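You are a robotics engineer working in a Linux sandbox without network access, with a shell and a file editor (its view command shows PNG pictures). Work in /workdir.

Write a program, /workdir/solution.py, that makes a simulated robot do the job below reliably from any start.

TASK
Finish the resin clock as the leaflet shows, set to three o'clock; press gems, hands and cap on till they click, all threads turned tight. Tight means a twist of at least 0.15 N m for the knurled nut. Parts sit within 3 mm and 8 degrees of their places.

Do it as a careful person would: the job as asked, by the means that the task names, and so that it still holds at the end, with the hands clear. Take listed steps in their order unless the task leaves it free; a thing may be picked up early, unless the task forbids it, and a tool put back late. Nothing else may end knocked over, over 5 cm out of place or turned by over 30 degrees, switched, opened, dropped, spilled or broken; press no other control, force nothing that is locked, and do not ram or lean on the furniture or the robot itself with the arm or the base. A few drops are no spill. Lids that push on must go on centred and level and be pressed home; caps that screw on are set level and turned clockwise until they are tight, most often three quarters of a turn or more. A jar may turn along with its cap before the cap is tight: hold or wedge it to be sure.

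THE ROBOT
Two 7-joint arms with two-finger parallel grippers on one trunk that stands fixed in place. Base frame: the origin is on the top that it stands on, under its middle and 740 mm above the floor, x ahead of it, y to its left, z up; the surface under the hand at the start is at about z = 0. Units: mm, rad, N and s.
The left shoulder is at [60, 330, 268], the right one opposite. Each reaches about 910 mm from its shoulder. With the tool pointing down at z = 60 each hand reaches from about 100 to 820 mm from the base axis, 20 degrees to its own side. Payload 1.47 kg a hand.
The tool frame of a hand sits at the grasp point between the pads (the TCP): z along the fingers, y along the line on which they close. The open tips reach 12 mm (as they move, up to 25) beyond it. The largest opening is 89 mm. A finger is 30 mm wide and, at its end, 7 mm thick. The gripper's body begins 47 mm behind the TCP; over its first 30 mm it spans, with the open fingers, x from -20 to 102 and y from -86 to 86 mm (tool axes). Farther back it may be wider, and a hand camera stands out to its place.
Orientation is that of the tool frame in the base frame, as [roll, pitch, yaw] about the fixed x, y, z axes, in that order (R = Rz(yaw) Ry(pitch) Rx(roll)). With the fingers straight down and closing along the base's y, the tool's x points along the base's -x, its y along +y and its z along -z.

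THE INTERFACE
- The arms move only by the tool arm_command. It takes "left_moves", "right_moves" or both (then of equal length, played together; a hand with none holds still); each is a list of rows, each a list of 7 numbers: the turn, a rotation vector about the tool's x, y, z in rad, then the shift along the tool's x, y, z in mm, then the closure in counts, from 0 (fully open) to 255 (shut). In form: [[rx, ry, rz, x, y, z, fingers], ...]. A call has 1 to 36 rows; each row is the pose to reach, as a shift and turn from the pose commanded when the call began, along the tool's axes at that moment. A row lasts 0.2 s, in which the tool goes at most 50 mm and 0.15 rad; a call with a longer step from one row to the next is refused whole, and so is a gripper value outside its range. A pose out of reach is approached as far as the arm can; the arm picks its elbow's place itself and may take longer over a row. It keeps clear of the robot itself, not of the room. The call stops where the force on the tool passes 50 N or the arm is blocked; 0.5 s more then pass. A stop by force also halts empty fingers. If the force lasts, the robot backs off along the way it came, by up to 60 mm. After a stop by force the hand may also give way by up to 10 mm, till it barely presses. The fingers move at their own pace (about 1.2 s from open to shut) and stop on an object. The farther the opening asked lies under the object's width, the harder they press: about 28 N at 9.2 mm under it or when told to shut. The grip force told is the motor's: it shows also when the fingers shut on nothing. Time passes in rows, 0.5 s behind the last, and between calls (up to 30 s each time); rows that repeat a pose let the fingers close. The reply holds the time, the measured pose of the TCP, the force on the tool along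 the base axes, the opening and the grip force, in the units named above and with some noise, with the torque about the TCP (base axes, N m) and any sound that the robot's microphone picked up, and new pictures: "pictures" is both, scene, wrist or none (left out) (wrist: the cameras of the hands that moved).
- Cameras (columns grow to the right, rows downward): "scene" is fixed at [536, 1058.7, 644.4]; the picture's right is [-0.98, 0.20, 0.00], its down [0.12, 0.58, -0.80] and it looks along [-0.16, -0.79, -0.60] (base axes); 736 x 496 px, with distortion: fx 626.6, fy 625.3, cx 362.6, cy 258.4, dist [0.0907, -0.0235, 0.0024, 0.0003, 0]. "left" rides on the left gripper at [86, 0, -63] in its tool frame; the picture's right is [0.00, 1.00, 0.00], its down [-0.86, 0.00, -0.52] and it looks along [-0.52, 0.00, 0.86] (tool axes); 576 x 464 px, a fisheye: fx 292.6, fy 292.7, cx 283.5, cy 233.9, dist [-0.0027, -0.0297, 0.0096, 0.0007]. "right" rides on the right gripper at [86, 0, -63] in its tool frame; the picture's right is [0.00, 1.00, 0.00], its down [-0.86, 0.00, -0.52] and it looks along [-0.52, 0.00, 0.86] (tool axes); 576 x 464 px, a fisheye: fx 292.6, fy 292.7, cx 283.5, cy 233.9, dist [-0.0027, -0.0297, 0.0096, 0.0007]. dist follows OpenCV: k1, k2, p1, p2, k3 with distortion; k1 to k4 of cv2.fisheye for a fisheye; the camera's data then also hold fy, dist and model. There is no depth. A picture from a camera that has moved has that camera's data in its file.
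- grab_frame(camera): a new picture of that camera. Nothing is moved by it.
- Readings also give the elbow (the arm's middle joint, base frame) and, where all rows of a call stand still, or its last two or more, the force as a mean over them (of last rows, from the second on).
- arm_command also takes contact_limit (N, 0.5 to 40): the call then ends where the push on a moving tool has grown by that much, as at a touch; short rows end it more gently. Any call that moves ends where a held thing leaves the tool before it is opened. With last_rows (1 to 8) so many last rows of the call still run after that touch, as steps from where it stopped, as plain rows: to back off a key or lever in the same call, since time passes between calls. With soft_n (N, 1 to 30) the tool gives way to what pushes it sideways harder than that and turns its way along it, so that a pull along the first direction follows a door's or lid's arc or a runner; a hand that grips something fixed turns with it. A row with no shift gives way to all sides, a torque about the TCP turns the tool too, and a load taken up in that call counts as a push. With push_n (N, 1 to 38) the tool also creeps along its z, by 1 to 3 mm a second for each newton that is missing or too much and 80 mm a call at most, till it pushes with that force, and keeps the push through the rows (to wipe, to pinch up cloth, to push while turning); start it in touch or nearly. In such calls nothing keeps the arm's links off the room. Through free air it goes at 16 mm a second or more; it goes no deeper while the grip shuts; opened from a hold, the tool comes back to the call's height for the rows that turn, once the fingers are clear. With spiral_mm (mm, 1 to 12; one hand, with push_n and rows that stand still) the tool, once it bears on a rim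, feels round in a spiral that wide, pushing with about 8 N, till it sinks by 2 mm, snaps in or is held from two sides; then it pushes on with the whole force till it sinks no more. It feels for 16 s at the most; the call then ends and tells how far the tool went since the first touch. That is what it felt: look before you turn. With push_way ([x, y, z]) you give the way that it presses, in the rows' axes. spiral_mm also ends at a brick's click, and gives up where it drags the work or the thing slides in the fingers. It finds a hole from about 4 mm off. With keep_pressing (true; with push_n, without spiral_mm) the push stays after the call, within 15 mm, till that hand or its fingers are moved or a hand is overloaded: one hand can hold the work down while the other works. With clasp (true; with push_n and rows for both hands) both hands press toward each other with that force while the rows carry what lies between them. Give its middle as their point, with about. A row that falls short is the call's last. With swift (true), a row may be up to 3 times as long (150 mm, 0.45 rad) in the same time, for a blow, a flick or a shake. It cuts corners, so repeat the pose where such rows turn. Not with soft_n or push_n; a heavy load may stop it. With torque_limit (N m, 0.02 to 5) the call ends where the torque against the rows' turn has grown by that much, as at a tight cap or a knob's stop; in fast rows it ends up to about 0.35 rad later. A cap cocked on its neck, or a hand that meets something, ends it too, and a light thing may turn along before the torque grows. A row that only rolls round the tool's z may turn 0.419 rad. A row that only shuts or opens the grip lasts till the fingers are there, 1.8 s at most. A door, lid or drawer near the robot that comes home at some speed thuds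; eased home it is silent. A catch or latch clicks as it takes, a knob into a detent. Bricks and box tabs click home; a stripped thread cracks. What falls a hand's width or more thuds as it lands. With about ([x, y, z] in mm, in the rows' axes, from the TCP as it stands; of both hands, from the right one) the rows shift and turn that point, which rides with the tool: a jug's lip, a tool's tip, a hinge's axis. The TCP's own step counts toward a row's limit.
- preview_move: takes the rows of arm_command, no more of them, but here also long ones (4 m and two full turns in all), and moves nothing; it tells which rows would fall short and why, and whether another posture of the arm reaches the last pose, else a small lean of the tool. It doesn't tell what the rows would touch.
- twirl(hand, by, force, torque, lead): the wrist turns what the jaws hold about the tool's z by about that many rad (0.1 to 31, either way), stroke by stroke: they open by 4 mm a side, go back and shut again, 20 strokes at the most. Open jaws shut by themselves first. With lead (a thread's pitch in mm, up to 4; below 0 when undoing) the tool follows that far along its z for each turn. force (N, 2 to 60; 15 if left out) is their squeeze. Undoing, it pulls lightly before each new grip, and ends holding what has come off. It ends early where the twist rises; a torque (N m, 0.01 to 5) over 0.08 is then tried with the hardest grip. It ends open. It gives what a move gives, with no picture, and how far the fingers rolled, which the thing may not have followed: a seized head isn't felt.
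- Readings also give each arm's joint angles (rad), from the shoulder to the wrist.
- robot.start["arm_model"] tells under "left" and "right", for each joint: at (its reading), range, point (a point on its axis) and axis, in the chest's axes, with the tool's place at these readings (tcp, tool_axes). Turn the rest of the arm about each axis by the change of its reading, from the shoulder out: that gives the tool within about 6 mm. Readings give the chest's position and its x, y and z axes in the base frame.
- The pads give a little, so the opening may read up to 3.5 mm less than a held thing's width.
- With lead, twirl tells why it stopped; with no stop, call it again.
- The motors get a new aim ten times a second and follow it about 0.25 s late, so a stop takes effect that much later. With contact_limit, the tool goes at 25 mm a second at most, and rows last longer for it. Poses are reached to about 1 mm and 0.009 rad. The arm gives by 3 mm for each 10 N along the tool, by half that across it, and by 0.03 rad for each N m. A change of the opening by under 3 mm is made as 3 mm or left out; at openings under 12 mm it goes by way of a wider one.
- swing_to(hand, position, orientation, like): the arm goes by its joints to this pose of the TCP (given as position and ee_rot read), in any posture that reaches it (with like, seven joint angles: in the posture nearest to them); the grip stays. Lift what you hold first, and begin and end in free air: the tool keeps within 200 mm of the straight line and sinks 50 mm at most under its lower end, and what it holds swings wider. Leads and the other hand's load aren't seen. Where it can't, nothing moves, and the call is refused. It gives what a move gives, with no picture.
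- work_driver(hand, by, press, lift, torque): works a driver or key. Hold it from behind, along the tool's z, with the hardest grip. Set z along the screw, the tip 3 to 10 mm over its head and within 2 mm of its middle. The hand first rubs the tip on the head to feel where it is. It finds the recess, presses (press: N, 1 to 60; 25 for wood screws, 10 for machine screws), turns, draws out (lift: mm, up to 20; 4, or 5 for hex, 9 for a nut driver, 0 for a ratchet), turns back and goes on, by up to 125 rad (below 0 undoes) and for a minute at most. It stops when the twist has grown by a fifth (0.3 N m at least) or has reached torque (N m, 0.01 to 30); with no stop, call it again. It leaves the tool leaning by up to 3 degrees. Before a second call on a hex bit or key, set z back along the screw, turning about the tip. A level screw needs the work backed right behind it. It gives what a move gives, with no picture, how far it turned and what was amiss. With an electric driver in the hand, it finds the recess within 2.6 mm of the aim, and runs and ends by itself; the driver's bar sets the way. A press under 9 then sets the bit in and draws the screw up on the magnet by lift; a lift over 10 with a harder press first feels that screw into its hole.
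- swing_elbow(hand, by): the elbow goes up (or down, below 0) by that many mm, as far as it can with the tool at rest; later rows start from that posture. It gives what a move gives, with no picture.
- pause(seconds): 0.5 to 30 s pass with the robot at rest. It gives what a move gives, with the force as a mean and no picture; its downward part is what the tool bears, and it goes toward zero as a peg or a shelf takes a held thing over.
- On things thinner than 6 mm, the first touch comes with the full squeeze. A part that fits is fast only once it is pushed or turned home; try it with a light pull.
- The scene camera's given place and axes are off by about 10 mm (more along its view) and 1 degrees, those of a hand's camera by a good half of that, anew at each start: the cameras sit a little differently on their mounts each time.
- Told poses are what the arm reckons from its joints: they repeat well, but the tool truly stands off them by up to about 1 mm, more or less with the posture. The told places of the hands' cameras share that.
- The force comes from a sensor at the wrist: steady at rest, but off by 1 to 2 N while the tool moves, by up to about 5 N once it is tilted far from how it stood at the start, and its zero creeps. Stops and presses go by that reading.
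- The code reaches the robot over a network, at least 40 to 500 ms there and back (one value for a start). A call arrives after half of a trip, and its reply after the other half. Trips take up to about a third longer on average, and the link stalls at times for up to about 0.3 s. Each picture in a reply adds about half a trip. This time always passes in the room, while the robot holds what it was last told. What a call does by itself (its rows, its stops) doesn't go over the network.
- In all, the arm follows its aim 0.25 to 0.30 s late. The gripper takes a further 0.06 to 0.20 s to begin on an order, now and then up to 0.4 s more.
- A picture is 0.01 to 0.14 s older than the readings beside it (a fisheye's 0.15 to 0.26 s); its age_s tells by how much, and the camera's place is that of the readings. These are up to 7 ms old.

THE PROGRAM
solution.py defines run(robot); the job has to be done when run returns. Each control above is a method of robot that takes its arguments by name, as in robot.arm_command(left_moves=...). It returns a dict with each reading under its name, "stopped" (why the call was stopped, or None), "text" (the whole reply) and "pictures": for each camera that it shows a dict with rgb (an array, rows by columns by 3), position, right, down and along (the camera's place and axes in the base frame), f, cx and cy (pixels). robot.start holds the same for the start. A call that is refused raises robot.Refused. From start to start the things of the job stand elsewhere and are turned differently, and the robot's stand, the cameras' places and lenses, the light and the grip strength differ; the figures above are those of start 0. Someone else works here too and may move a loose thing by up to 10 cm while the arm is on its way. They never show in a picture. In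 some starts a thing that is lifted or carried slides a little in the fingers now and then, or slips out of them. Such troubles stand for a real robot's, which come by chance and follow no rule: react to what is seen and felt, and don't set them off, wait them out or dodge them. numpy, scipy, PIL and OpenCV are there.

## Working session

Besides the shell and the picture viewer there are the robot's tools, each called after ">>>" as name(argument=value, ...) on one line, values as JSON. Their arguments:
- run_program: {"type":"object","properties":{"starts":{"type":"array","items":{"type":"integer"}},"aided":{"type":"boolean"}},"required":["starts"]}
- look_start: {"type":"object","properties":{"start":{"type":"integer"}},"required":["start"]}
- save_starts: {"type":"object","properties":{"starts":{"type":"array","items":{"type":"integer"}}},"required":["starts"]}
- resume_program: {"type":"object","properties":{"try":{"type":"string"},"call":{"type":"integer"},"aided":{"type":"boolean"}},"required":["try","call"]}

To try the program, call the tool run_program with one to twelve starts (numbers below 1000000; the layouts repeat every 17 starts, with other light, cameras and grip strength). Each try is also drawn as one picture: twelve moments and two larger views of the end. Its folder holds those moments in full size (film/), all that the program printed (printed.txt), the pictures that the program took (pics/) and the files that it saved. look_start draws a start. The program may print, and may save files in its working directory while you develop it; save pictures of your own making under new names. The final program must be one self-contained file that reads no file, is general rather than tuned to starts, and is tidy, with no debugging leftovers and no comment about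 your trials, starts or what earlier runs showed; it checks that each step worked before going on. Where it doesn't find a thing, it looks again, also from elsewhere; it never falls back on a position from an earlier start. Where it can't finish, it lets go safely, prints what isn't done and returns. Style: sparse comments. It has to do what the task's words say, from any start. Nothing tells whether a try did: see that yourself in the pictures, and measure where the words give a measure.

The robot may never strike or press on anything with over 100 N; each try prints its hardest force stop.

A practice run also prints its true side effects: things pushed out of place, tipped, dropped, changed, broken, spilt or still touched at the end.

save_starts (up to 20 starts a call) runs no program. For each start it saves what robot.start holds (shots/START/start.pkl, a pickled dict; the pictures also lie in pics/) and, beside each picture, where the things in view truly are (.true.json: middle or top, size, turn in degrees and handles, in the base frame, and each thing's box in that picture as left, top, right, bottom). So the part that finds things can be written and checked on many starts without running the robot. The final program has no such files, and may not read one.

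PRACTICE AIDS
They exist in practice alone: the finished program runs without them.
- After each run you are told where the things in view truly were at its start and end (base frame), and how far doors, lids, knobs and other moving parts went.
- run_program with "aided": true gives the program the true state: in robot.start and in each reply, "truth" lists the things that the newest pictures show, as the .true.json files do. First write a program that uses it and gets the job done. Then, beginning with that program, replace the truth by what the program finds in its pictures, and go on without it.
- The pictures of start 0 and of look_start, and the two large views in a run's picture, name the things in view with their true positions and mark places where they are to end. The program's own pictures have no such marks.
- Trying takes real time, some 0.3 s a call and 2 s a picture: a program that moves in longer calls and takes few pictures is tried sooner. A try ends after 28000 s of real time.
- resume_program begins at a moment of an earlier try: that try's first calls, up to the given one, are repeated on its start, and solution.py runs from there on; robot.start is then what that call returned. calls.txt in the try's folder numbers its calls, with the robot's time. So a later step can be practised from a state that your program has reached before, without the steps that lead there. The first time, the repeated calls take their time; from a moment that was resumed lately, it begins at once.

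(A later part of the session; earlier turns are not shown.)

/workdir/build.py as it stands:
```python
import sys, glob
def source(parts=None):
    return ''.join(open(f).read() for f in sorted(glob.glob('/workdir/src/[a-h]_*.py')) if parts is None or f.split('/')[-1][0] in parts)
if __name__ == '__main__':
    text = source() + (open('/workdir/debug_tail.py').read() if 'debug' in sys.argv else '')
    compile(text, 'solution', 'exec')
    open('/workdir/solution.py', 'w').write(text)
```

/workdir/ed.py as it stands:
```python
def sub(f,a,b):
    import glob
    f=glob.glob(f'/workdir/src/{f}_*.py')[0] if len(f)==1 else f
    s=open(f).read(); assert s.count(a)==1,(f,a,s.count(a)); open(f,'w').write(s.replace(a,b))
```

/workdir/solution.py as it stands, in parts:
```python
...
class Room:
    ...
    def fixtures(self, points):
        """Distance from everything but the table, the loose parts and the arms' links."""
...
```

View /workdir/v/mp.png

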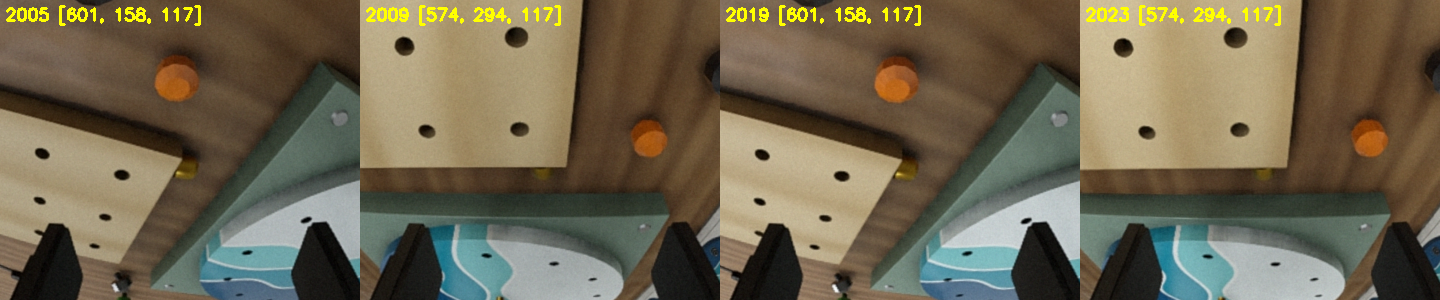

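```bash
cd /workdir; python3 - <<'E'
from ed import sub
sub('d', """        scores = np.where(room > 4, np.minimum(room, 30), -np.inf) + np.minimum(blocked - 20, 0)
""", """        close_by = self.fixtures(point + sights * np.linspace(0, 0.2, 6)[:, None, None]).clip(0, 8)
        scores = np.where(room > 4, np.minimum(room, 30), -np.inf)
        scores += np.minimum(blocked - 20, 0) + 4 * (close_by.min(0) - close_by[0])
""")
E
python3 build.py debug; awk 'length>125' src/*.py | wc -l; awk 'length>120' src/*.py | wc -l; python3 -m pyflakes solution.py 2>&1 | head
```

```text
0
16
python3.13: No module named pyflakes
```

>>> run_program(starts=[1100,1101,1102,1103,1104,1105,1106,1107,1108,1109,1110,1111], aided=true)

```text
start 1100: the program ran to its end; ended at 1806 s after 903 calls; force stops 0; side effects: none; picture: runs/061_start1100/film.png
truly, at the start (base frame, mm): pink rosette middle [477.0, -366.0, 4.0], turned 74.0 degrees; red gem middle [136.0, -163.0, 11.0], turned -23.0 degrees; red gem middle [284.0, 53.0, 11.0], turned -152.0 degrees; black gem middle [234.0, -403.0, 11.0], turned 77.0 degrees; orange gem middle [186.0, 80.0, 11.0], turned -149.0 degrees; orange gem middle [27.0, -90.0, 11.0], turned 42.0 degrees; black gem middle [268.0, 156.0, 11.0], turned 146.0 degrees; green gem middle [373.0, -458.0, 11.0], turned 15.0 degrees; green gem middle [366.0, 3.0, 11.0], turned 134.0 degrees; black gem middle [177.0, -320.0, 11.0], turned 7.0 degrees; purple gem middle [243.0, 83.0, 11.0], turned 133.0 degrees; purple gem middle [251.0, 15.0, 11.0], turned -2.0 degrees; black gem middle [315.0, -18.0, 11.0], turned -26.0 degrees; knurled nut middle [530.0, -298.0, 5.0], turned 158.0 degrees; hour hand middle [651.0, -342.0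, 5.0], turned -19.0 degrees; minute hand middle [324.0, -553.0, 5.0], turned -121.0 degrees
truly, at the end (base frame, mm): pink rosette middle [376.0, -218.0, 36.0], turned -180.0 degrees; red gem middle [467.0, -195.0, 35.0], turned -84.0 degrees; red gem middle [467.0, -245.0, 35.0], turned 85.0 degrees; black gem middle [309.0, -151.0, 35.0], turned -89.0 degrees; orange gem middle [399.0, -311.0, 35.0], turned -105.0 degrees; orange gem middle [349.0, -310.0, 35.0], turned 85.0 degrees; black gem middle [442.0, -287.0, 35.0], turned -64.0 degrees; green gem middle [284.0, -193.0, 35.0], turned -150.0 degrees; green gem middle [283.0, -242.0, 35.0], turned -45.0 degrees; black gem middle [443.0, -153.0, 35.0], turned 44.0 degrees; purple gem middle [401.0, -127.0, 35.0], turned -17.0 degrees; purple gem middle [352.0, -127.0, 35.0], turned 74.0 degrees; black gem middle [307.0, -285.0, 35.0], turned 168.0 degrees; knurled nut middle [375.0, -219.0, 44.0], turned -109.0 degrees; hour hand middle [393.0, -235.0, 56.0], turned -43.0 degrees; minute hand middle [403.0, -196.0, 65.0], turned -50.0 degrees
events take- search recover set_down set_down swing+ align calls 762 2042s

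start 1101: the program ran to its end; ended at 1931 s after 995 calls; force stops 1, the hardest at 56 N; side effects: none; picture: runs/061_start1101/film.png
truly, at the start (base frame, mm): pink rosette middle [165.0, 12.0, 4.0], turned -163.0 degrees; red gem middle [703.0, 314.0, 11.0], turned -98.0 degrees; red gem middle [366.0, 368.0, 11.0], turned 60.0 degrees; black gem middle [253.0, 391.0, 11.0], turned 102.0 degrees; orange gem middle [473.0, 421.0, 11.0], turned -4.0 degrees; orange gem middle [620.0, 277.0, 8.0], turned 115.0 degrees; black gem middle [605.0, 228.0, 11.0], turned -154.0 degrees; green gem middle [653.0, 303.0, 11.0], turned -4.0 degrees; green gem middle [791.0, 398.0, 11.0], turned -17.0 degrees; black gem middle [602.0, 549.0, 11.0], turned 56.0 degrees; purple gem middle [401.0, 409.0, 11.0], turned 66.0 degrees; purple gem middle [368.0, 497.0, 11.0], turned 45.0 degrees; black gem middle [337.0, 400.0, 11.0], turned 179.0 degrees; knurled nut middle [265.0, 99.0, 5.0], turned -116.0 degrees; minute hand middle [283.0, 5.0, 5.0], turned 21.0 degrees; spindle cap middle [105.0, 207.0, 7.0], turned -13.0 degrees
truly, at the end (base frame, mm): pink rosette middle [417.0, 190.0, 36.0], turned -137.0 degrees; red gem middle [439.0, 99.0, 35.0], turned 6.0 degrees; red gem middle [390.0, 100.0, 35.0], turned 162.0 degrees; black gem middle [352.0, 260.0, 35.0], turned -132.0 degrees; orange gem middle [325.0, 169.0, 35.0], turned 138.0 degrees; orange gem middle [326.0, 218.0, 35.0], turned 156.0 degrees; black gem middle [486.0, 256.0, 35.0], turned -143.0 degrees; green gem middle [395.0, 283.0, 35.0], turned 117.0 degrees; green gem middle [445.0, 282.0, 35.0], turned -3.0 degrees; black gem middle [348.0, 126.0, 35.0], turned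 143.0 degrees; purple gem middle [510.0, 213.0, 35.0], turned 170.0 degrees; purple gem middle [508.0, 164.0, 35.0], turned 133.0 degrees; black gem middle [482.0, 122.0, 35.0], turned -93.0 degrees; knurled nut middle [417.0, 191.0, 44.0], turned 47.0 degrees; hour hand middle [401.0, 174.0, 56.0], turned -134.0 degrees; minute hand middle [443.0, 166.0, 65.0], turned -134.0 degrees
events swing+ set_down set_down swing+ set_down swing- swing+ set_down set_down set_down set_down swing+ align set_down set_down calls 842 2238s

start 1102: the program ran to its end; ended at 1802 s after 916 calls; force stops 0; side effects: none; picture: runs/061_start1102/film.png
truly, at the start (base frame, mm): pink rosette middle [447.0, -459.0, 4.0], turned -25.0 degrees; red gem middle [231.0, -112.0, 11.0], turned -16.0 degrees; red gem middle [102.0, -106.0, 11.0], turned 53.0 degrees; black gem middle [489.0, -59.0, 11.0], turned -179.0 degrees; orange gem middle [147.0, -19.0, 11.0], turned -131.0 degrees; orange gem middle [159.0, -135.0, 11.0], turned 107.0 degrees; black gem middle [507.0, 46.0, 11.0], turned -33.0 degrees; green gem middle [270.0, 141.0, 11.0], turned -44.0 degrees; green gem middle [476.0, -103.0, 11.0], turned 18.0 degrees; black gem middle [529.0, 124.0, 11.0], turned -128.0 degrees; purple gem middle [446.0, -16.0, 11.0], turned 11.0 degrees; purple gem middle [436.0, -82.0, 11.0], turned -121.0 degrees; black gem middle [160.0, -231.0, 11.0], turned -120.0 degrees; knurled nut middle [261.0, -478.0, 5.0], turned -56.0 degrees; hour hand middle [178.0, -553.0, 5.0], turned 97.0 degrees; minute hand middle [399.0, -634.0, 5.0], turned -20.0 degrees
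truly, at the end (base frame, mm): pink rosette middle [360.0, -271.0, 36.0], turned 134.0 degrees; red gem middle [406.0, -353.0, 35.0], turned 163.0 degrees; red gem middle [442.0, -319.0, 35.0], turned -113.0 degrees; black gem middle [359.0, -365.0, 35.0], turned -76.0 degrees; orange gem middle [311.0, -352.0, 35.0], turned -72.0 degrees; orange gem middle [277.0, -316.0, 35.0], turned -76.0 degrees; black gem middle [265.0, -269.0, 35.0], turned 162.0 degrees; green gem middle [279.0, -221.0, 35.0], turned 14.0 degrees; green gem middle [314.0, -187.0, 35.0], turned -167.0 degrees; black gem middle [362.0, -175.0, 35.0], turned 81.0 degrees; purple gem middle [443.0, -224.0, 35.0], turned 174.0 degrees; purple gem middle [409.0, -189.0, 35.0], turned -19.0 degrees; black gem middle [455.0, -272.0, 35.0], turned 80.0 degrees; knurled nut middle [360.0, -270.0, 44.0], turned 124.0 degrees; hour hand middle [361.0, -294.0, 56.0], turned -88.0 degrees; minute hand middle [396.0, -270.0, 65.0], turned -90.0 degrees
events swing+ set_down swing- swing+ set_down set_down align calls 768 1978s

start 1103: the program ran to its end; ended at 923 s after 529 calls; force stops 0; side effects: clock gem on the floor; picture: runs/061_start1103/film.png
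truly, at the start (base frame, mm): pink rosette middle [140.0, -152.0, 4.0], turned -44.0 degrees; red gem middle [516.0, 78.0, 11.0], turned 143.0 degrees; red gem middle [676.0, 274.0, 11.0], turned 92.0 degrees; black gem middle [360.0, 335.0, 11.0], turned 16.0 degrees; orange gem middle [542.0, 187.0, 11.0], turned -165.0 degrees; orange gem middle [196.0, 250.0, 11.0], turned 54.0 degrees; black gem middle [595.0, 195.0, 11.0], turned -51.0 degrees; green gem middle [292.0, 361.0, 11.0], turned -42.0 degrees; green gem middle [758.0, 330.0, 11.0], turned 175.0 degrees; black gem middle [720.0, 223.0, 11.0], turned 1.0 degrees; purple gem middle [613.0, 428.0, 11.0], turned -1.0 degrees; purple gem middle [643.0, 318.0, 11.0], turned 6.0 degrees; black gem middle [242.0, 403.0, 11.0], turned 136.0 degrees; knurled nut middle [239.0, -89.0, 5.0], turned 97.0 degrees; hour hand middle [173.0, -69.0, 5.0], turned -101.0 degrees; minute hand middle [92.0, 100.0, 5.0], turned 5.0 degrees
truly, at the end (base frame, mm): pink rosette middle [140.0, -152.0, 4.0], turned -44.0 degrees; red gem middle [516.0, 78.0, 11.0], turned 143.0 degrees; red gem middle [676.0, 274.0, 11.0], turned 92.0 degrees; black gem middle [414.0, 53.0, 35.0], turned 107.0 degrees; orange gem middle [542.0, 187.0, 11.0], turned -165.0 degrees; orange gem middle [196.0, 250.0, 11.0], turned 54.0 degrees; green gem middle [292.0, 361.0, 11.0], turned -42.0 degrees; green gem middle [758.0, 330.0, 11.0], turned 175.0 degrees; black gem middle [280.0, 53.0, 35.0], turned 106.0 degrees; purple gem middle [613.0, 428.0, 11.0], turned -1.0 degrees; purple gem middle [643.0, 318.0, 11.0], turned 6.0 degrees; black gem middle [280.0, 187.0, 35.0], turned 76.0 degrees; knurled nut middle [239.0, -89.0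, 5.0], turned 97.0 degrees; hour hand middle [173.0, -69.0, 5.0], turned -101.0 degrees; minute hand middle [92.0, 100.0, 5.0], turned 5.0 degrees; spindle cap middle [142.0, 56.0, 7.0], turned 49.0 degrees
Stopped: the black gem was not found. Not done: black gem at 9, red gem at 1, red gem at 2, orange gem at 4, orange gem at 5, purple gem at 10, purple gem at 11, green gem at 7, green gem at 8, rosette, nut, hour hand at 3, minute hand at 12, cap.
events search take- set_down set_down swing+ search recover mount set_down search recover set_down survey survey calls 412 992s

start 1104: the program ran to its end; ended at 1432 s after 824 calls; force stops 0; side effects: none; picture: runs/061_start1104/film.png
truly, at the start (base frame, mm): pink rosette middle [394.0, -488.0, 4.0], turned -123.0 degrees; red gem middle [256.0, 158.0, 11.0], turned 72.0 degrees; red gem middle [265.0, -115.0, 11.0], turned 176.0 degrees; black gem middle [155.0, -248.0, 11.0], turned -100.0 degrees; orange gem middle [472.0, 67.0, 11.0], turned 110.0 degrees; orange gem middle [509.0, -18.0, 11.0], turned 93.0 degrees; black gem middle [219.0, 54.0, 11.0], turned -111.0 degrees; green gem middle [113.0, -252.0, 11.0], turned -69.0 degrees; green gem middle [447.0, -47.0, 11.0], turned 62.0 degrees; black gem middle [466.0, -92.0, 11.0], turned -47.0 degrees; purple gem middle [173.0, -22.0, 11.0], turned 24.0 degrees; purple gem middle [219.0, -91.0, 11.0], turned 57.0 degrees; black gem middle [131.0, -67.0, 11.0], turned -164.0 degrees; knurled nut middle [328.0, -519.0, 5.0], turned -10.0 degrees; hour hand middle [281.0, -684.0, 5.0], turned -145.0 degrees; minute hand middle [332.0, -586.0, 5.0], turned -93.0 degrees
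truly, at the end (base frame, mm): pink rosette middle [360.0, -270.0, 36.0], turned 44.0 degrees; red gem middle [405.0, -354.0, 35.0], turned -110.0 degrees; red gem middle [441.0, -320.0, 35.0], turned 130.0 degrees; black gem middle [455.0, -273.0, 35.0], turned 94.0 degrees; orange gem middle [310.0, -351.0, 35.0], turned -63.0 degrees; orange gem middle [276.0, -315.0, 35.0], turned -29.0 degrees; black gem middle [363.0, -175.0, 35.0], turned 97.0 degrees; green gem middle [315.0, -186.0, 35.0], turned -104.0 degrees; green gem middle [279.0, -220.0, 35.0], turned -165.0 degrees; black gem middle [265.0, -267.0, 35.0], turned 72.0 degrees; purple gem middle [410.0, -189.0, 35.0], turned -173.0 degrees; purple gem middle [444.0, -225.0, 35.0], turned -139.0 degrees; black gem middle [357.0, -365.0, 35.0], turned -1.0 degrees; knurled nut middle [360.0, -270.0, 44.0], turned 165.0 degrees; hour hand middle [361.0, -294.0, 56.0], turned -88.0 degrees; minute hand middle [396.0, -271.0, 65.0], turned -91.0 degrees
events swing+ swing- swing+ calls 699 1664s

start 1105: the program ran to its end; ended at 2126 s after 1042 calls; force stops 0; side effects: none; picture: runs/061_start1105/film.png
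truly, at the start (base frame, mm): pink rosette middle [119.0, 124.0, 4.0], turned 130.0 degrees; red gem middle [254.0, 310.0, 11.0], turned 5.0 degrees; red gem middle [739.0, 336.0, 11.0], turned 1.0 degrees; black gem middle [750.0, 211.0, 11.0], turned 57.0 degrees; orange gem middle [741.0, 281.0, 11.0], turned -9.0 degrees; orange gem middle [455.0, 501.0, 11.0], turned -150.0 degrees; black gem middle [651.0, 558.0, 11.0], turned -73.0 degrees; green gem middle [479.0, 343.0, 9.0], turned -178.0 degrees; green gem middle [684.0, 194.0, 11.0], turned -11.0 degrees; black gem middle [398.0, 429.0, 11.0], turned 122.0 degrees; purple gem middle [604.0, 160.0, 11.0], turned 66.0 degrees; purple gem middle [626.0, 209.0, 11.0], turned -168.0 degrees; black gem middle [548.0, 110.0, 11.0], turned -149.0 degrees; knurled nut middle [356.0, -21.0, 5.0], turned -36.0 degrees; hour hand middle [199.0, 129.0, 5.0], turned 134.0 degrees; minute hand middle [189.0, -88.0, 5.0], turned -3.0 degrees
truly, at the end (base frame, mm): pink rosette middle [417.0, 191.0, 36.0], turned -92.0 degrees; red gem middle [390.0, 100.0, 35.0], turned -27.0 degrees; red gem middle [439.0, 99.0, 35.0], turned -106.0 degrees; black gem middle [486.0, 256.0, 35.0], turned -34.0 degrees; orange gem middle [325.0, 169.0, 35.0], turned 95.0 degrees; orange gem middle [326.0, 218.0, 35.0], turned -106.0 degrees; black gem middle [348.0, 126.0, 35.0], turned 15.0 degrees; green gem middle [395.0, 283.0, 35.0], turned 99.0 degrees; green gem middle [444.0, 282.0, 35.0], turned -2.0 degrees; black gem middle [352.0, 260.0, 35.0], turned -134.0 degrees; purple gem middle [510.0, 213.0, 35.0], turned -70.0 degrees; purple gem middle [508.0, 164.0, 35.0], turned -35.0 degrees; black gem middle [483.0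, 122.0, 35.0], turned 59.0 degrees; knurled nut middle [417.0, 191.0, 44.0], turned 125.0 degrees; hour hand middle [400.0, 174.0, 56.0], turned -135.0 degrees; minute hand middle [441.0, 164.0, 65.0], turned -138.0 degrees
events search take- search take- set_down set_down swing- swing+ set_down set_down set_down survey calls 873 2347s

start 1106: the program ran to its end; ended at 1721 s after 872 calls; force stops 0; side effects: none; picture: runs/061_start1106/film.png
truly, at the start (base frame, mm): pink rosette middle [426.0, -507.0, 4.0], turned 118.0 degrees; red gem middle [457.0, -25.0, 11.0], turned 90.0 degrees; red gem middle [475.0, 24.0, 11.0], turned -170.0 degrees; black gem middle [283.0, 222.0, 11.0], turned 31.0 degrees; orange gem middle [99.0, -201.0, 11.0], turned -2.0 degrees; orange gem middle [66.0, -164.0, 11.0], turned 119.0 degrees; black gem middle [244.0, 109.0, 17.0], turned -90.0 degrees; green gem middle [471.0, 145.0, 11.0], turned -116.0 degrees; green gem middle [304.0, -80.0, 11.0], turned 94.0 degrees; black gem middle [106.0, 24.0, 11.0], turned -121.0 degrees; purple gem middle [424.0, 108.0, 11.0], turned 174.0 degrees; purple gem middle [480.0, 75.0, 11.0], turned 58.0 degrees; black gem middle [103.0, -105.0, 11.0], turned -104.0 degrees; knurled nut middle [226.0, -503.0, 5.0], turned -136.0 degrees; hour hand middle [393.0, -442.0, 5.0], turned 3.0 degrees; minute hand middle [198.0, -650.0, 5.0], turned -112.0 degrees
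truly, at the end (base frame, mm): pink rosette middle [310.0, -221.0, 36.0], turned -91.0 degrees; red gem middle [355.0, -304.0, 35.0], turned -92.0 degrees; red gem middle [391.0, -270.0, 35.0], turned 24.0 degrees; black gem middle [307.0, -315.0, 35.0], turned -150.0 degrees; orange gem middle [260.0, -301.0, 35.0], turned -62.0 degrees; orange gem middle [226.0, -265.0, 35.0], turned -139.0 degrees; black gem middle [313.0, -125.0, 35.0], turned 134.0 degrees; green gem middle [229.0, -170.0, 35.0], turned 106.0 degrees; green gem middle [265.0, -136.0, 35.0], turned -132.0 degrees; black gem middle [405.0, -223.0, 35.0], turned -125.0 degrees; purple gem middle [394.0, -175.0, 35.0], turned 22.0 degrees; purple gem middle [360.0, -139.0, 35.0], turned -94.0 degrees; black gem middle [215.0, -217.0, 35.0], turned -165.0 degrees; knurled nut middle [310.0, -220.0, 44.0], turned 80.0 degrees; hour hand middle [310.0, -244.0, 56.0], turned -89.0 degrees; minute hand middle [346.0, -220.0, 65.0], turned -90.0 degrees
events swing- swing+ set_down calls 735 1926s

start 1107: the program ran to its end; ended at 2489 s after 1176 calls; force stops 0; side effects: none; picture: runs/061_start1107/film.png
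truly, at the start (base frame, mm): pink rosette middle [118.0, -183.0, 4.0], turned 52.0 degrees; red gem middle [465.0, -105.0, 11.0], turned 35.0 degrees; red gem middle [482.0, -29.0, 11.0], turned 106.0 degrees; black gem middle [504.0, 54.0, 11.0], turned 112.0 degrees; orange gem middle [199.0, -264.0, 11.0], turned -66.0 degrees; orange gem middle [366.0, -126.0, 11.0], turned 134.0 degrees; black gem middle [464.0, -39.0, 11.0], turned -133.0 degrees; green gem middle [534.0, -49.0, 11.0], turned 174.0 degrees; green gem middle [231.0, -33.0, 11.0], turned -83.0 degrees; black gem middle [402.0, 167.0, 11.0], turned -146.0 degrees; purple gem middle [197.0, -176.0, 11.0], turned 4.0 degrees; purple gem middle [145.0, -90.0, 11.0], turned -35.0 degrees; black gem middle [179.0, 6.0, 11.0], turned -26.0 degrees; knurled nut middle [173.0, -338.0, 5.0], turned -24.0 degrees; hour hand middle [359.0, -481.0, 5.0], turned -87.0 degrees; minute hand middle [446.0, -572.0, 5.0], turned -93.0 degrees
truly, at the end (base frame, mm): pink rosette middle [360.0, -271.0, 36.0], turned -46.0 degrees; red gem middle [441.0, -320.0, 35.0], turned -73.0 degrees; red gem middle [405.0, -354.0, 35.0], turned -151.0 degrees; black gem middle [357.0, -365.0, 35.0], turned -68.0 degrees; orange gem middle [276.0, -315.0, 35.0], turned -98.0 degrees; orange gem middle [310.0, -351.0, 35.0], turned -138.0 degrees; black gem middle [363.0, -175.0, 35.0], turned -151.0 degrees; green gem middle [279.0, -220.0, 35.0], turned 70.0 degrees; green gem middle [315.0, -186.0, 35.0], turned 126.0 degrees; black gem middle [455.0, -273.0, 35.0], turned 108.0 degrees; purple gem middle [410.0, -189.0, 35.0], turned -27.0 degrees; purple gem middle [444.0, -225.0, 35.0], turned 128.0 degrees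; black gem middle [265.0, -267.0, 35.0], turned 37.0 degrees; knurled nut middle [360.0, -270.0, 44.0], turned -39.0 degrees; hour hand middle [360.0, -294.0, 56.0], turned -90.0 degrees; minute hand middle [396.0, -270.0, 65.0], turned -89.0 degrees
events search recover mount set_down set_down swing+ set_down swing- swing+ set_down set_down swing- swing+ set_down swing- swing+ set_down set_down set_down insert- search recover mount set_down set_down take_off mount search recover set_down calls 980 2634s

start 1108: the program ran to its end; ended at 1809 s after 837 calls; force stops 0; side effects: none; picture: runs/061_start1108/film.png
truly, at the start (base frame, mm): pink rosette middle [451.0, -453.0, 4.0], turned 81.0 degrees; red gem middle [118.0, -108.0, 11.0], turned -65.0 degrees; red gem middle [194.0, -130.0, 11.0], turned -85.0 degrees; black gem middle [286.0, 267.0, 11.0], turned -66.0 degrees; orange gem middle [486.0, 119.0, 11.0], turned 90.0 degrees; orange gem middle [530.0, 154.0, 11.0], turned 27.0 degrees; black gem middle [481.0, 31.0, 11.0], turned 144.0 degrees; green gem middle [353.0, -406.0, 11.0], turned -133.0 degrees; green gem middle [450.0, 176.0, 11.0], turned -95.0 degrees; black gem middle [134.0, -159.0, 11.0], turned 65.0 degrees; purple gem middle [441.0, 124.0, 11.0], turned 58.0 degrees; purple gem middle [164.0, 11.0, 11.0], turned 89.0 degrees; black gem middle [150.0, -49.0, 11.0], turned -138.0 degrees; knurled nut middle [367.0, -485.0, 5.0], turned 160.0 degrees; hour hand middle [282.0, -354.0, 5.0], turned -65.0 degrees; minute hand middle [278.0, -551.0, 5.0], turned 129.0 degrees
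truly, at the end (base frame, mm): pink rosette middle [360.0, -170.0, 36.0], turned -136.0 degrees; red gem middle [406.0, -253.0, 35.0], turned 129.0 degrees; red gem middle [442.0, -219.0, 35.0], turned 112.0 degrees; black gem middle [362.0, -75.0, 35.0], turned 158.0 degrees; orange gem middle [311.0, -251.0, 35.0], turned -76.0 degrees; orange gem middle [277.0, -216.0, 35.0], turned 146.0 degrees; black gem middle [455.0, -172.0, 35.0], turned -22.0 degrees; green gem middle [279.0, -121.0, 35.0], turned 61.0 degrees; green gem middle [314.0, -87.0, 35.0], turned 126.0 degrees; black gem middle [265.0, -168.0, 35.0], turned -42.0 degrees; purple gem middle [409.0, -89.0, 35.0], turned -92.0 degrees; purple gem middle [443.0, -124.0, 35.0], turned 178.0 degrees; black gem middle [358.0, -265.0, 35.0], turned 41.0 degrees; knurled nut middle [360.0, -170.0, 44.0], turned -11.0 degrees; hour hand middle [361.0, -194.0, 56.0], turned -88.0 degrees; minute hand middle [396.0, -170.0, 65.0], turned -91.0 degrees
events swing+ calls 706 2003s

start 1109: the program ran to its end; ended at 2925 s after 1353 calls; force stops 0; side effects: none; picture: runs/061_start1109/film.png
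truly, at the start (base frame, mm): pink rosette middle [557.0, -257.0, 4.0], turned 118.0 degrees; red gem middle [84.0, -31.0, 11.0], turned -152.0 degrees; red gem middle [257.0, 90.0, 11.0], turned -46.0 degrees; black gem middle [453.0, 7.0, 11.0], turned -26.0 degrees; orange gem middle [133.0, 160.0, 11.0], turned 79.0 degrees; orange gem middle [299.0, -10.0, 9.0], turned 45.0 degrees; black gem middle [280.0, 126.0, 11.0], turned 99.0 degrees; green gem middle [138.0, -109.0, 11.0], turned -140.0 degrees; green gem middle [95.0, 203.0, 11.0], turned -127.0 degrees; black gem middle [238.0, -258.0, 11.0], turned -140.0 degrees; purple gem middle [59.0, -78.0, 11.0], turned -143.0 degrees; purple gem middle [41.0, 134.0, 11.0], turned 32.0 degrees; black gem middle [336.0, 57.0, 11.0], turned 1.0 degrees; knurled nut middle [549.0, -336.0, 5.0], turned 21.0 degrees; hour hand middle [644.0, -261.0, 5.0], turned 134.0 degrees; minute hand middle [569.0, -161.0, 5.0], turned -45.0 degrees
truly, at the end (base frame, mm): pink rosette middle [376.0, -149.0, 36.0], turned -92.0 degrees; red gem middle [467.0, -123.0, 35.0], turned 131.0 degrees; red gem middle [468.0, -173.0, 35.0], turned 165.0 degrees; black gem middle [443.0, -81.0, 35.0], turned -176.0 degrees; orange gem middle [401.0, -240.0, 35.0], turned 79.0 degrees; orange gem middle [351.0, -240.0, 35.0], turned -123.0 degrees; black gem middle [308.0, -81.0, 35.0], turned -36.0 degrees; green gem middle [284.0, -173.0, 35.0], turned 100.0 degrees; green gem middle [284.0, -124.0, 35.0], turned -10.0 degrees; black gem middle [309.0, -216.0, 35.0], turned 24.0 degrees; purple gem middle [351.0, -57.0, 35.0], turned -53.0 degrees; purple gem middle [400.0, -56.0, 35.0], turned -118.0 degrees; black gem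 middle [443.0, -215.0, 35.0], turned -163.0 degrees; knurled nut middle [376.0, -148.0, 44.0], turned -176.0 degrees; hour hand middle [393.0, -165.0, 56.0], turned -44.0 degrees; minute hand middle [401.0, -122.0, 65.0], turned -44.0 degrees
events set_down swing- swing+ search recover set_down survey search take- set_down set_down search recover set_down swing+ survey set_down swing- swing+ set_down swing- swing+ set_down align set_down insert- search recover mount set_down set_down swing+ calls 1103 3245s

start 1110: the program ran to its end; ended at 1729 s after 947 calls; force stops 0; side effects: none; picture: runs/061_start1110/film.png
truly, at the start (base frame, mm): pink rosette middle [352.0, -555.0, 4.0], turned -79.0 degrees; red gem middle [137.0, -26.0, 11.0], turned 105.0 degrees; red gem middle [504.0, -80.0, 11.0], turned 36.0 degrees; black gem middle [457.0, 13.0, 11.0], turned 177.0 degrees; orange gem middle [239.0, 249.0, 11.0], turned 64.0 degrees; orange gem middle [175.0, -122.0, 11.0], turned -150.0 degrees; black gem middle [404.0, 204.0, 12.0], turned -112.0 degrees; green gem middle [113.0, -108.0, 11.0], turned 3.0 degrees; green gem middle [162.0, 43.0, 11.0], turned 43.0 degrees; black gem middle [469.0, 141.0, 11.0], turned -150.0 degrees; purple gem middle [304.0, 250.0, 11.0], turned -83.0 degrees; purple gem middle [480.0, 59.0, 11.0], turned 45.0 degrees; black gem middle [508.0, -126.0, 11.0], turned -164.0 degrees; knurled nut middle [231.0, -464.0, 5.0], turned 152.0 degrees; hour hand middle [468.0, -497.0, 5.0], turned 76.0 degrees; minute hand middle [334.0, -475.0, 5.0], turned 118.0 degrees
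truly, at the end (base frame, mm): pink rosette middle [359.0, -171.0, 36.0], turned 44.0 degrees; red gem middle [405.0, -254.0, 35.0], turned -91.0 degrees; red gem middle [441.0, -220.0, 35.0], turned -130.0 degrees; black gem middle [455.0, -173.0, 35.0], turned 6.0 degrees; orange gem middle [276.0, -215.0, 35.0], turned -89.0 degrees; orange gem middle [310.0, -251.0, 35.0], turned 42.0 degrees; black gem middle [363.0, -75.0, 35.0], turned -104.0 degrees; green gem middle [315.0, -86.0, 35.0], turned -133.0 degrees; green gem middle [279.0, -120.0, 35.0], turned 145.0 degrees; black gem middle [265.0, -167.0, 35.0], turned 73.0 degrees; purple gem middle [444.0, -125.0, 35.0], turned 126.0 degrees; purple gem middle [410.0, -89.0, 35.0], turned -107.0 degrees; black gem middle [357.0, -265.0, 35.0], turned 44.0 degrees; knurled nut middle [360.0, -170.0, 44.0], turned 2.0 degrees; hour hand middle [360.0, -194.0, 56.0], turned -90.0 degrees; minute hand middle [396.0, -170.0, 65.0], turned -90.0 degrees
events swing- swing+ set_down search recover set_down set_down set_down align set_down calls 796 2046s

start 1111: the program ran to its end; ended at 2333 s after 996 calls; force stops 0; side effects: clock gem on the floor; picture: runs/061_start1111/film.png
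truly, at the start (base frame, mm): pink rosette middle [454.0, -386.0, 4.0], turned -63.0 degrees; red gem middle [165.0, 38.0, 11.0], turned 106.0 degrees; red gem middle [461.0, 154.0, 11.0], turned 39.0 degrees; black gem middle [204.0, 1.0, 11.0], turned 100.0 degrees; orange gem middle [204.0, 134.0, 11.0], turned -24.0 degrees; orange gem middle [199.0, -64.0, 11.0], turned -126.0 degrees; black gem middle [391.0, 254.0, 11.0], turned -78.0 degrees; green gem middle [162.0, -128.0, 11.0], turned -64.0 degrees; green gem middle [506.0, 102.0, 11.0], turned 122.0 degrees; black gem middle [442.0, 15.0, 11.0], turned 168.0 degrees; purple gem middle [458.0, 81.0, 9.0], turned -86.0 degrees; purple gem middle [574.0, 184.0, 11.0], turned -75.0 degrees; black gem middle [155.0, -19.0, 11.0], turned -166.0 degrees; knurled nut middle [163.0, -230.0, 5.0], turned -78.0 degrees; hour hand middle [348.0, -434.0, 5.0], turned 166.0 degrees; minute hand middle [260.0, -393.0, 5.0], turned 134.0 degrees
truly, at the end (base frame, mm): pink rosette middle [461.0, -385.0, 4.0], turned -66.0 degrees; black gem middle [266.0, -169.0, 35.0], turned -50.0 degrees; orange gem middle [313.0, -251.0, 35.0], turned 170.0 degrees; orange gem middle [278.0, -217.0, 35.0], turned 84.0 degrees; green gem middle [162.0, -128.0, 11.0], turned -64.0 degrees; green gem middle [506.0, 102.0, 11.0], turned 122.0 degrees; knurled nut middle [163.0, -230.0, 5.0], turned -78.0 degrees; hour hand middle [348.0, -434.0, 5.0], turned 166.0 degrees; minute hand middle [260.0, -393.0, 5.0], turned 134.0 degrees; spindle cap middle [228.0, -518.0, 7.0], turned 0.0 degrees; gem holder middle [340.0, 90.0, 7.0], turned -90.0 degrees; pigment jar middle [692.0, 383.0, 21.0], turned -87.0 degrees; pigment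 jar middle [698.0, 300.0, 21.0], turned -89.0 degrees; ink bottle middle [701.0, 224.0, 38.0], turned -85.0 degrees; pigment jar middle [689.0, 458.0, 21.0], turned -84.0 degrees; clock face middle [361.0, -169.0, 40.0], turned -90.0 degrees
Stopped: the purple gem was not found. Not done: purple gem at 11, green gem at 7, green gem at 8, rosette, nut, hour hand at 3, minute hand at 12, cap.
events swing+ swing+ take- search recover set_down swing+ set_down swing+ set_down swing+ insert- search recover mount search take- search drag+ set_down swing+ set_down survey swing+ search recover set_down swing+ survey swing+ survey calls 820 2426s
```

```bash
cd /workdir; cat lg.py; grep -n "^ *[<>] \|^ *!" runs/061_start1103/log.txt | cut -c1-190 | sed -n 1,400p | grep -v "calibrate\|inspect\|find_hole" | tail -120
```

```text
import sys,re,glob
# lg.py RUN START from to [all]
f=glob.glob(f'runs/{int(sys.argv[1]):03d}_start{sys.argv[2]}/log.txt')[0]
a,b=int(sys.argv[3]),int(sys.argv[4]); full=len(sys.argv)>5
n=0
for l in open(f):
    m=re.search(r'#(\d+)',l)
    if m: n=int(m.group(1))
    s=l.strip()
    if not a<=n<=b: continue
    if re.match(r'(> (choose|fetch|park|finish|inspect|insert)|< (park None \[|fetch|mount|finish))',s): continue
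    if s.startswith('.') and not (full or 'stopped' in s or 'reach' in s): continue
    if 'pictures' in s and full and sys.argv[5]!='pics': continue
    s=re.sub(r' \[\d+s\]','',s); s=re.sub(r'\s+',' ',s).replace('[ ','[').replace(' ]',']').replace("'",'')
    s=s.replace('; the commanded pose is now the measured one','').replace('stopped in row','stop')
    print(s[:200])
266:  < examine <black gem [571.8 240.9   8.5] yaw 0 tilt 180 fl 0 m 0.90 s 321 mg 40> [455s]
268:  > choose #175 l  1
269:  < choose <grip black gem yaw 157 lean -0.52 swing 1.57 depth -0.8 tip [572.9 240.4   8.7] open 34> [458s]
270:  > take #175 l <grip black gem yaw 157 lean -0.52 swing 1.57 depth -0.8 tip [572.9 240.4   8.7] open 34>
279:  < take True [470s]
280:  > set_down #183 l
288:  < set_down None [488s]
289:< fetch None [488s]
290:> fetch #190 black gem at 6 <black gem [417.1 575.3  11. ] yaw 240 tilt 90 fl 0 m 1.00 s 0 mg 0> 2
294:  > examine #193 l <black gem [417.1 575.3  11. ] yaw 240 tilt 90 fl 0 m 1.00 s 0 mg 0> 
298:  < examine <black gem [418.6 575.9  11. ] yaw 244 tilt 90 fl 0 m 0.79 s 246 mg 142> [499s]
300:  > choose #196 l  2
301:  < choose <grip black gem yaw 64 lean -0.52 swing 1.57 depth 1.0 tip [417.7 574.    8.7] open 34> [500s]
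302:  > take #196 l <grip black gem yaw 64 lean -0.52 swing 1.57 depth 1.0 tip [417.7 574.    8.7] open 34>
311:  < take True [513s]
312:  > set_down #204 l
324:  < set_down None [539s]
325:< fetch None [539s]
326:> fetch #215 black gem at 6 <black gem [452.1 610.3  12.5] yaw 30 tilt 0 fl 0 m 1.00 s 0 mg 0> 3
333:  ! swing [ 0.6 -0.3  0.   2.3  0.   1.2 -0.1] False
337:  > examine #224 l <black gem [452.1 610.3  12.5] yaw 30 tilt 0 fl 0 m 1.00 s 0 mg 0> 
340:  < examine <black gem [451.9 611.3  12.5] yaw 0 tilt 0 fl 0 m 0.91 s 395 mg 43> [561s]
342:  > choose #226 l  3
343:  < choose <grip black gem yaw 225 lean 0.00 swing 0.00 depth 2.0 tip [451.9 611.3  10.5] open 34> [562s]
344:  > take #226 l <grip black gem yaw 225 lean 0.00 swing 0.00 depth 2.0 tip [451.9 611.3  10.5] open 34>
351:  < take True [573s]
352:< fetch l [573s]
353:> mount #232 l black gem at 6
357:  > recover #233 l
358:    > search #233 l [388.8 481.5 109.8]
364:    < search None [587s]
365:  < recover None [587s]
366:< mount None [587s]
367:> fetch #238 black gem at 6 <black gem [242.6 403.3  12.5] yaw 0 tilt 0 fl 0 m 0.85 s 282 mg 681> 4
372:  > examine #242 l <black gem [242.6 403.3  12.5] yaw 0 tilt 0 fl 0 m 0.85 s 282 mg 681> 
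379:  < examine <black gem [242.6 403.8  12.5] yaw 0 tilt 0 fl 0 m 0.90 s 366 mg 98> [609s]
381:  > choose #248 l  4
382:  < choose <grip black gem yaw 210 lean 0.00 swing 0.00 depth 2.0 tip [249.6 407.8  10.5] open 34> [610s]
383:  > take #248 l <grip black gem yaw 210 lean 0.00 swing 0.00 depth 2.0 tip [249.6 407.8  10.5] open 34>
391:  < take True [621s]
392:< fetch l [621s]
393:> mount #255 l black gem at 6
399:  > insert #258 l black gem at 6 [288.4 182.6  34.7] 
405:    ! held []
408:  < insert True [639s]
411:  > finish #267 l black gem at 6 [280.5 186.8  36.7]
417:  < finish True [644s]
418:< mount True [644s]
419:> fetch #269 black gem at 9 <black gem [383.4 545.6  12.5] yaw 0 tilt 0 fl 0 m 0.83 s 244 mg 640> 0
422:  > examine #271 l <black gem [383.4 545.6  12.5] yaw 0 tilt 0 fl 0 m 0.83 s 244 mg 640> 
425:  < examine <black gem [383.3 544.9   8.5] yaw 0 tilt 180 fl 0 m 0.85 s 251 mg 70> [653s]
427:  > choose #273 l  0
428:  < choose <grip black gem yaw 180 lean -0.52 swing 1.57 depth -0.8 tip [384.6 544.9   8.7] open 34> [656s]
429:  > take #273 l <grip black gem yaw 180 lean -0.52 swing 1.57 depth -0.8 tip [384.6 544.9   8.7] open 34>
437:  < take True [667s]
438:  > set_down #280 l
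446:  < set_down None [683s]
447:< fetch None [683s]
448:> fetch #287 black gem at 9 <black gem [417.1 575.3  11. ] yaw 240 tilt 90 fl 0 m 1.00 s 0 mg 0> 1
452:  > examine #290 l <black gem [417.1 575.3  11. ] yaw 240 tilt 90 fl 0 m 1.00 s 0 mg 0> 
456:  < examine <black gem [419.2 574.1  11. ] yaw 242 tilt 90 fl 0 m 0.87 s 271 mg 143> [695s]
458:  > choose #293 l  1
459:  < choose <grip black gem yaw 62 lean -0.52 swing 1.57 depth 1.0 tip [418.2 572.3   8.7] open 34> [696s]
460:  > take #293 l <grip black gem yaw 62 lean -0.52 swing 1.57 depth 1.0 tip [418.2 572.3   8.7] open 34>
468:  < take True [708s]
469:  > set_down #300 l
474:    > recover #304 l
475:      > search #304 l [423.7 442.9 153.7]
481:      < search None [737s]
482:    < recover None [737s]
483:  < set_down None [737s]
484:< fetch None [737s]
485:> survey #309 False
516:< survey None [813s]
530:> survey #339 True
545:  ! no reach [-90.4 238.4 219.7]  22: the arm would meet the other arm; short by 8.0 mm and 0.017 rad; another posture of the arm reaches the l
546:  ! no path [-90.4 186.4 219.7]
547:  ! no reach [-95.6 212.4 219.7]  19: the arm would meet the other arm; short by 54.0 mm and 0.087 rad; another posture of the arm reaches the 
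548:  ! no reach [ 57.4 127.4 196.1]  4: the arm would meet the other arm; short by 13.0 mm and 0.017 rad; another posture of the arm reaches the l
549:  ! no path [-75.7 164.3 219.7]
550:  ! no reach [-90.4 238.4 219.7]  21: the arm would meet the other arm; short by 49.0 mm and 0.087 rad; another posture of the arm reaches the 
551:  ! no reach [ 83.4 166.4 196.1]  4: the arm would meet the other arm; short by 26.0 mm and 0.035 rad; no clear posture reaches the last pose f
552:  ! no path [-73.7 101.3 196.1]
553:  ! no path [-90.4 186.4 219.7]
554:  ! no path [-112.7  127.4  196.1]
555:  ! no reach [-147.9  212.4  196.1]  19: the arm would meet the other arm; short by 62.0 mm and 0.122 rad; another posture of the arm reaches the 
556:  ! no reach [-95.6 212.4 219.7]  15: the arm would meet the other arm; short by 23.0 mm and 0.035 rad; another posture of the arm reaches the 
557:  ! no path [-75.7 164.3 219.7]
558:  ! no reach [-138.7  166.4  196.1]  18: the arm would meet the other arm; short by 28.0 mm and 0.052 rad; another posture of the arm reaches the 
559:  ! no reach [-90.4 238.4 219.7]  22: the arm would meet the other arm; short by 8.0 mm and 0.017 rad; another posture of the arm reaches the l
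560:  ! no path [-90.4 186.4 219.7]
561:  ! no reach [-95.6 212.4 219.7]  19: the arm would meet the other arm; short by 54.0 mm and 0.087 rad; another posture of the arm reaches the 
562:  ! no reach [ 57.4 127.4 196.1]  4: the arm would meet the other arm; short by 13.0 mm and 0.017 rad; another posture of the arm reaches the l
563:  ! no path [-75.7 164.3 219.7]
564:  ! no reach [-90.4 238.4 219.7]  21: the arm would meet the other arm; short by 49.0 mm and 0.087 rad; another posture of the arm reaches the 
565:  ! no reach [ 83.4 166.4 196.1]  4: the arm would meet the other arm; short by 26.0 mm and 0.035 rad; no clear posture reaches the last pose f
566:  ! no path [-73.7 101.3 196.1]
567:  ! no path [-90.4 186.4 219.7]
568:  ! no path [-112.7  127.4  196.1]
569:  ! no reach [-147.9  212.4  196.1]  19: the arm would meet the other arm; short by 62.0 mm and 0.122 rad; another posture of the arm reaches the 
570:  ! no reach [-95.6 212.4 219.7]  15: the arm would meet the other arm; short by 23.0 mm and 0.035 rad; another posture of the arm reaches the 
571:  ! no path [-75.7 164.3 219.7]
572:  ! no reach [-138.7  166.4  196.1]  18: the arm would meet the other arm; short by 28.0 mm and 0.052 rad; another posture of the arm reaches the 
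573:  ! no path [  11.4 -605.7  290. ]
577:  ! no path [ -82.9 -213.3  219.7]
578:  ! no path [ -97.7 -235.4  219.7]
579:  ! no path [ -80.9 -150.3  196.1]
580:  ! no path [-119.9 -176.4  196.1]
581:  ! no path [-145.9 -215.4  196.1]
582:  ! no path [-102.8 -261.4  219.7]
583:  ! no path [-155.1 -261.4  196.1]
584:  ! no path [ -82.9 -213.3  219.7]
585:  ! no path [ -97.7 -235.4  219.7]
586:  ! no path [ -80.9 -150.3  196.1]
587:  ! no path [-119.9 -176.4  196.1]
588:  ! no path [-145.9 -215.4  196.1]
589:  ! no path [-102.8 -261.4  219.7]
590:  ! no path [-155.1 -261.4  196.1]
606:  ! no reach [ 172.5 -135.   219.7]  14: the arm would meet the other arm; short by 6.0 mm and 0.14 rad; another posture of the arm reaches the la
648:< survey None [992s]
```

```bash
cd /workdir; python3 lg.py 61 1103 226 238 all; echo ......; python3 lg.py 61 1103 293 310 all; sed -n 516,530p runs/061_start1103/log.txt | cut -c1-130
```

```text
< examine <black gem [451.9 611.3 12.5] yaw 0 tilt 0 fl 0 m 0.91 s 395 mg 43>
truth [(black gem, [451.0, 611.0, 11.0], 74.0, 0)]
< choose <grip black gem yaw 225 lean 0.00 swing 0.00 depth 2.0 tip [451.9 611.3 10.5] open 34>
> take #226 l <grip black gem yaw 225 lean 0.00 swing 0.00 depth 2.0 tip [451.9 611.3 10.5] open 34>
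. #227 507 l [451.4 611.8 65.8] F [-0.3 -0.4 0.3] g 34.1 q [0.1 0.3 -0.8 2.2 0.4 0.8 -0.1] e67
. #229 511 l {contact_limit: 8} [451.6 611.4 26.2] F [0. 0.1 0.2] g 34.1 q [0.1 0.4 -0.7 2.2 0.4 0.7 -0.2] e79
. #230 514 l {contact_limit: 5} [451.9 611.4 10.3] F [0.4 -0.4 0.4] g 34.1 e83
. #231 515 l [452.2 611.3 10.5] F [0.1 -0.2 0.4] g 21.7 e82
. #232 517 l [451.6 611.4 36.2] F [0.4 0.1 0.] g 21.7 q [0.1 0.4 -0.8 2.2 0.4 0.7 -0.1] e79
< take True
> mount #232 l black gem at 6
> find_hole #232 l 6
. #233 518 l [388.8 481.5 109.8] F [0.1 0. 0.2] g 0.0 q [0.3 -0.3 -0.8 2.6 -0.3 0.8 0.2] e65 stop 6 (left hand): the held thing left the tool
< find_hole [279.9 187.5 32.]
> recover #233 l
> search #233 l [388.8 481.5 109.8]
. #234 522 l [388.4 481. 209.7] F [0.2 0. 0.3] g 88.7 e88
. #236 526 l [389.3 481.5 209.7] F [-0.3 -0.6 0.] g 88.7
. #237 528 l [388.8 481.6 210.4] F [0. -0.3 0.] g 88.7
< search None
< recover None
......
< examine <black gem [419.2 574.1 11.] yaw 242 tilt 90 fl 0 m 0.87 s 271 mg 143>
truth [(black gem, [420.0, 576.0, 11.0], -30.0, 90)]
< choose <grip black gem yaw 62 lean -0.52 swing 1.57 depth 1.0 tip [418.2 572.3 8.7] open 34>
> take #293 l <grip black gem yaw 62 lean -0.52 swing 1.57 depth 1.0 tip [418.2 572.3 8.7] open 34>
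. #294 651 l [414.3 555.6 109.6] F [0.1 0.3 0.3] g 33.5 q [-0.1 -0.1 -0.3 2.5 -0.7 0.7 -1.3]
. #295 653 l [405.6 548.2 57.1] F [0.5 0.1 0.4] g 33.5 q [-0.2 -0.1 -0.4 2.7 -1.4 0.3 -1.3]
. #297 656 l {contact_limit: 8} [414.3 565.3 21.9] F [0.3 0. 0.7] g 33.5 q [-0.2 0.1 -0.4 2.6 -1.7 0.2 -1.]
. #298 659 l {contact_limit: 5} [418.4 571.5 9.] F [0.6 0. 0.4] g 33.5 q [-0.2 0.2 -0.4 2.5 -1.8 0.2 -0.9]
. #299 661 l [418.3 571.5 8.9] F [0.4 0. 0.5] g 22.0 q [-0.2 0.2 -0.4 2.5 -1.8 0.2 -0.9]
. #300 662 l [418.2 571. 33.6] F [0.6 -0.1 0.8] g 22.0 q [-0.2 0.1 -0.4 2.6 -1.6 0.2 -1.1]
< take True
> set_down #300 l
. #301 666 l [370.2 146.7 228.9] F [-0.1 -0.1 0.2] g 22.0
. #302 668 l [365.8 104.6 240.4] F [0.2 -0.3 0.4] g 22.0
. #303 672 l [396.9 273.7 196.7] F [-0.3 -0.1 0.1] g 22.0 e67
. #304 675 l [423.7 442.9 153.7] F [0. 0. 0.2] g 0.0 q [0.1 -0.6 -0.7 2.8 0.5 0.5 -1.5] e126 heard: thud stop 12 (left hand): the held thing left the tool
> recover #304 l
> search #304 l [423.7 442.9 153.7]
. #305 679 l [423.4 442.6 210.4] F [0.1 0. 0.5] g 88.7 heard: thud
. #307 683 l [424. 442.4 210.1] F [0. -0.2 0.5] g 88.7
. #308 686 l [423.7 443.4 209.5] F [-0.1 0. 0.7] g 88.7
< search None
< recover None
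< set_down None
> survey #309 False
. #310 691 l [276.4 237.6 213.4] F [0.1 0.2 0.6] g 88.7
< survey None [813s]
    <rosette [ 141. -152.    4.] yaw 1 tilt 0 fl 0 m 0.91 s 1455 mg inf>
    <hour hand [178.7 -45.    4.5] yaw 259 tilt 0 fl 0 m 0.83 s 612 mg 560>
    <nut [239.9 -89.4   4.5] yaw 0 tilt 0 fl 0 m 0.83 s 518 mg 651>
    <minute hand [95.9 64.1  4.5] yaw 96 tilt 0 fl 0 m 0.74 s 534 mg 430>
    <red gem [516.5  78.6  12.5] yaw 0 tilt 0 fl 0 m 0.87 s 396 mg inf>
    <orange gem [542.9 186.8  12.5] yaw 0 tilt 0 fl 0 m 0.86 s 386 mg inf>
    <red gem [676.9 274.5  12.5] yaw 0 tilt 0 fl 0 m 0.90 s 364 mg inf>
    <green gem [759.4 329.9  12.5] yaw 0 tilt 0 fl 0 m 0.88 s 374 mg inf>
    <green gem [293.  361.7  12.5] yaw 0 tilt 0 fl 0 m 0.88 s 347 mg inf>
    <orange gem [196.8 249.5  12.5] yaw 0 tilt 0 fl 0 m 0.79 s 343 mg inf>
    <purple gem [644.  318.2  12.5] yaw 0 tilt 0 fl 0 m 0.81 s 322 mg inf>
    <purple gem [613.6 428.5  12.5] yaw 0 tilt 0 fl 0 m 0.77 s 271 mg inf>
    <cap [142.9  55.6   6. ] yaw 0 tilt 0 fl 0 m 0.64 s 180 mg 592>
> survey #339 True
```

```bash
cd /workdir; grep -n "^ *[<>] \(take \|set_down\|recover\|drag\|survey\|examine\|mount\|insert\)" runs/061_start1111/log.txt | cut -c1-170 | awk -F: '$1>600' | grep -v "> examine\|< set_down\|< recover\|> insert\|< take True\|< mount True\|< insert True" | tail -70
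```

```text
627:  < examine <orange gem [198.6 -64.1  12.5] yaw 0 tilt 0 fl 0 m 0.85 s 430 mg 114> [1081s]
631:  > take #395 r <grip orange gem yaw 0 lean 0.00 swing 0.00 depth 2.0 tip [198.6 -64.1  10.5] open 30>
642:> mount #403 r orange gem at 5
697:  < examine <purple gem [573.6 184.3  12.5] yaw 0 tilt 0 fl 0 m 0.87 s 476 mg 171> [1182s]
701:  > take #439 r <grip purple gem yaw 240 lean 0.20 swing 0.00 depth 2.0 tip [573.8 184.7  10.5] open 30>
713:> mount #448 r purple gem at 10
758:  < examine <purple gem [455.7  80.5   9. ] yaw 188 tilt 90 fl 0 m 0.86 s 437 mg 88> [1269s]
762:  > take #474 r <grip purple gem yaw 8 lean -0.52 swing 1.57 depth -0.8 tip [453.7  80.2   8.7] open 30>
772:  > set_down #482 r
801:  < examine <purple gem [ 395.  -694.6   12.5] yaw 0 tilt 0 fl 0 m 0.88 s 482 mg 176> [1338s]
805:  > take #505 r <grip purple gem yaw 120 lean 0.00 swing 0.00 depth 2.0 tip [ 395.  -694.6   10.5] open 30>
816:> mount #513 r purple gem at 11
824:  < insert False [1366s]
825:  > recover #517 r
834:< mount None [1396s]
850:  < examine <purple gem [ 495.4 -183.7    9.5] yaw 19 tilt 135 fl 0 m 0.82 s 290 mg 47> [1488s]
854:  > take #535 r <grip purple gem yaw 199 lean 0.14 swing 0.79 depth 2.0 tip [ 506.9 -179.7    9.2] open 30>
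869:  < take False [1545s]
884:  < examine <purple gem [ 495.6 -183.8    9.5] yaw 17 tilt 135 fl 0 m 0.82 s 286 mg 50> [1625s]
914:  < examine <purple gem [ 493.8 -183.8    9.5] yaw 20 tilt 135 fl 0 m 0.67 s 204 mg 27> [1712s]
920:  > drag #581 l <purple gem [ 493.8 -183.8    9.5] yaw 20 tilt 135 fl 0 m 0.67 s 204 mg 27> 3
936:  < drag True [1772s]
958:  < examine <purple gem [ 504.7 -171.9    9.5] yaw 255 tilt 135 fl 0 m 0.85 s 293 mg 104> [1853s]
962:  > take #612 r <grip purple gem yaw 30 lean 0.00 swing 0.00 depth 2.0 tip [ 511.6 -167.9    7.5] open 30>
970:  > set_down #618 r
988:  < examine <purple gem [ 394.  -694.4    9.5] yaw 135 tilt 135 fl 0 m 0.85 s 440 mg 70> [1899s]
992:  > take #631 r <grip purple gem yaw 135 lean 0.55 swing -0.79 depth 2.0 tip [ 397.1 -697.6    9.9] open 30>
1001:  > set_down #638 r
1015:> survey #648 False
1049:< survey None [2032s]
1069:  < examine <purple gem [ 395.  -695.7    9. ] yaw 124 tilt 90 fl 0 m 0.86 s 425 mg 56> [2064s]
1073:  > take #690 r <grip purple gem yaw 124 lean 0.93 swing -1.57 depth -0.3 tip [ 396.5 -698.    13.2] open 30>
1082:  > set_down #697 r
1091:    > recover #704 r
1103:> survey #710 False
1138:< survey None [2205s]
1146:> survey #743 True
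1234:< survey None [2426s]
```

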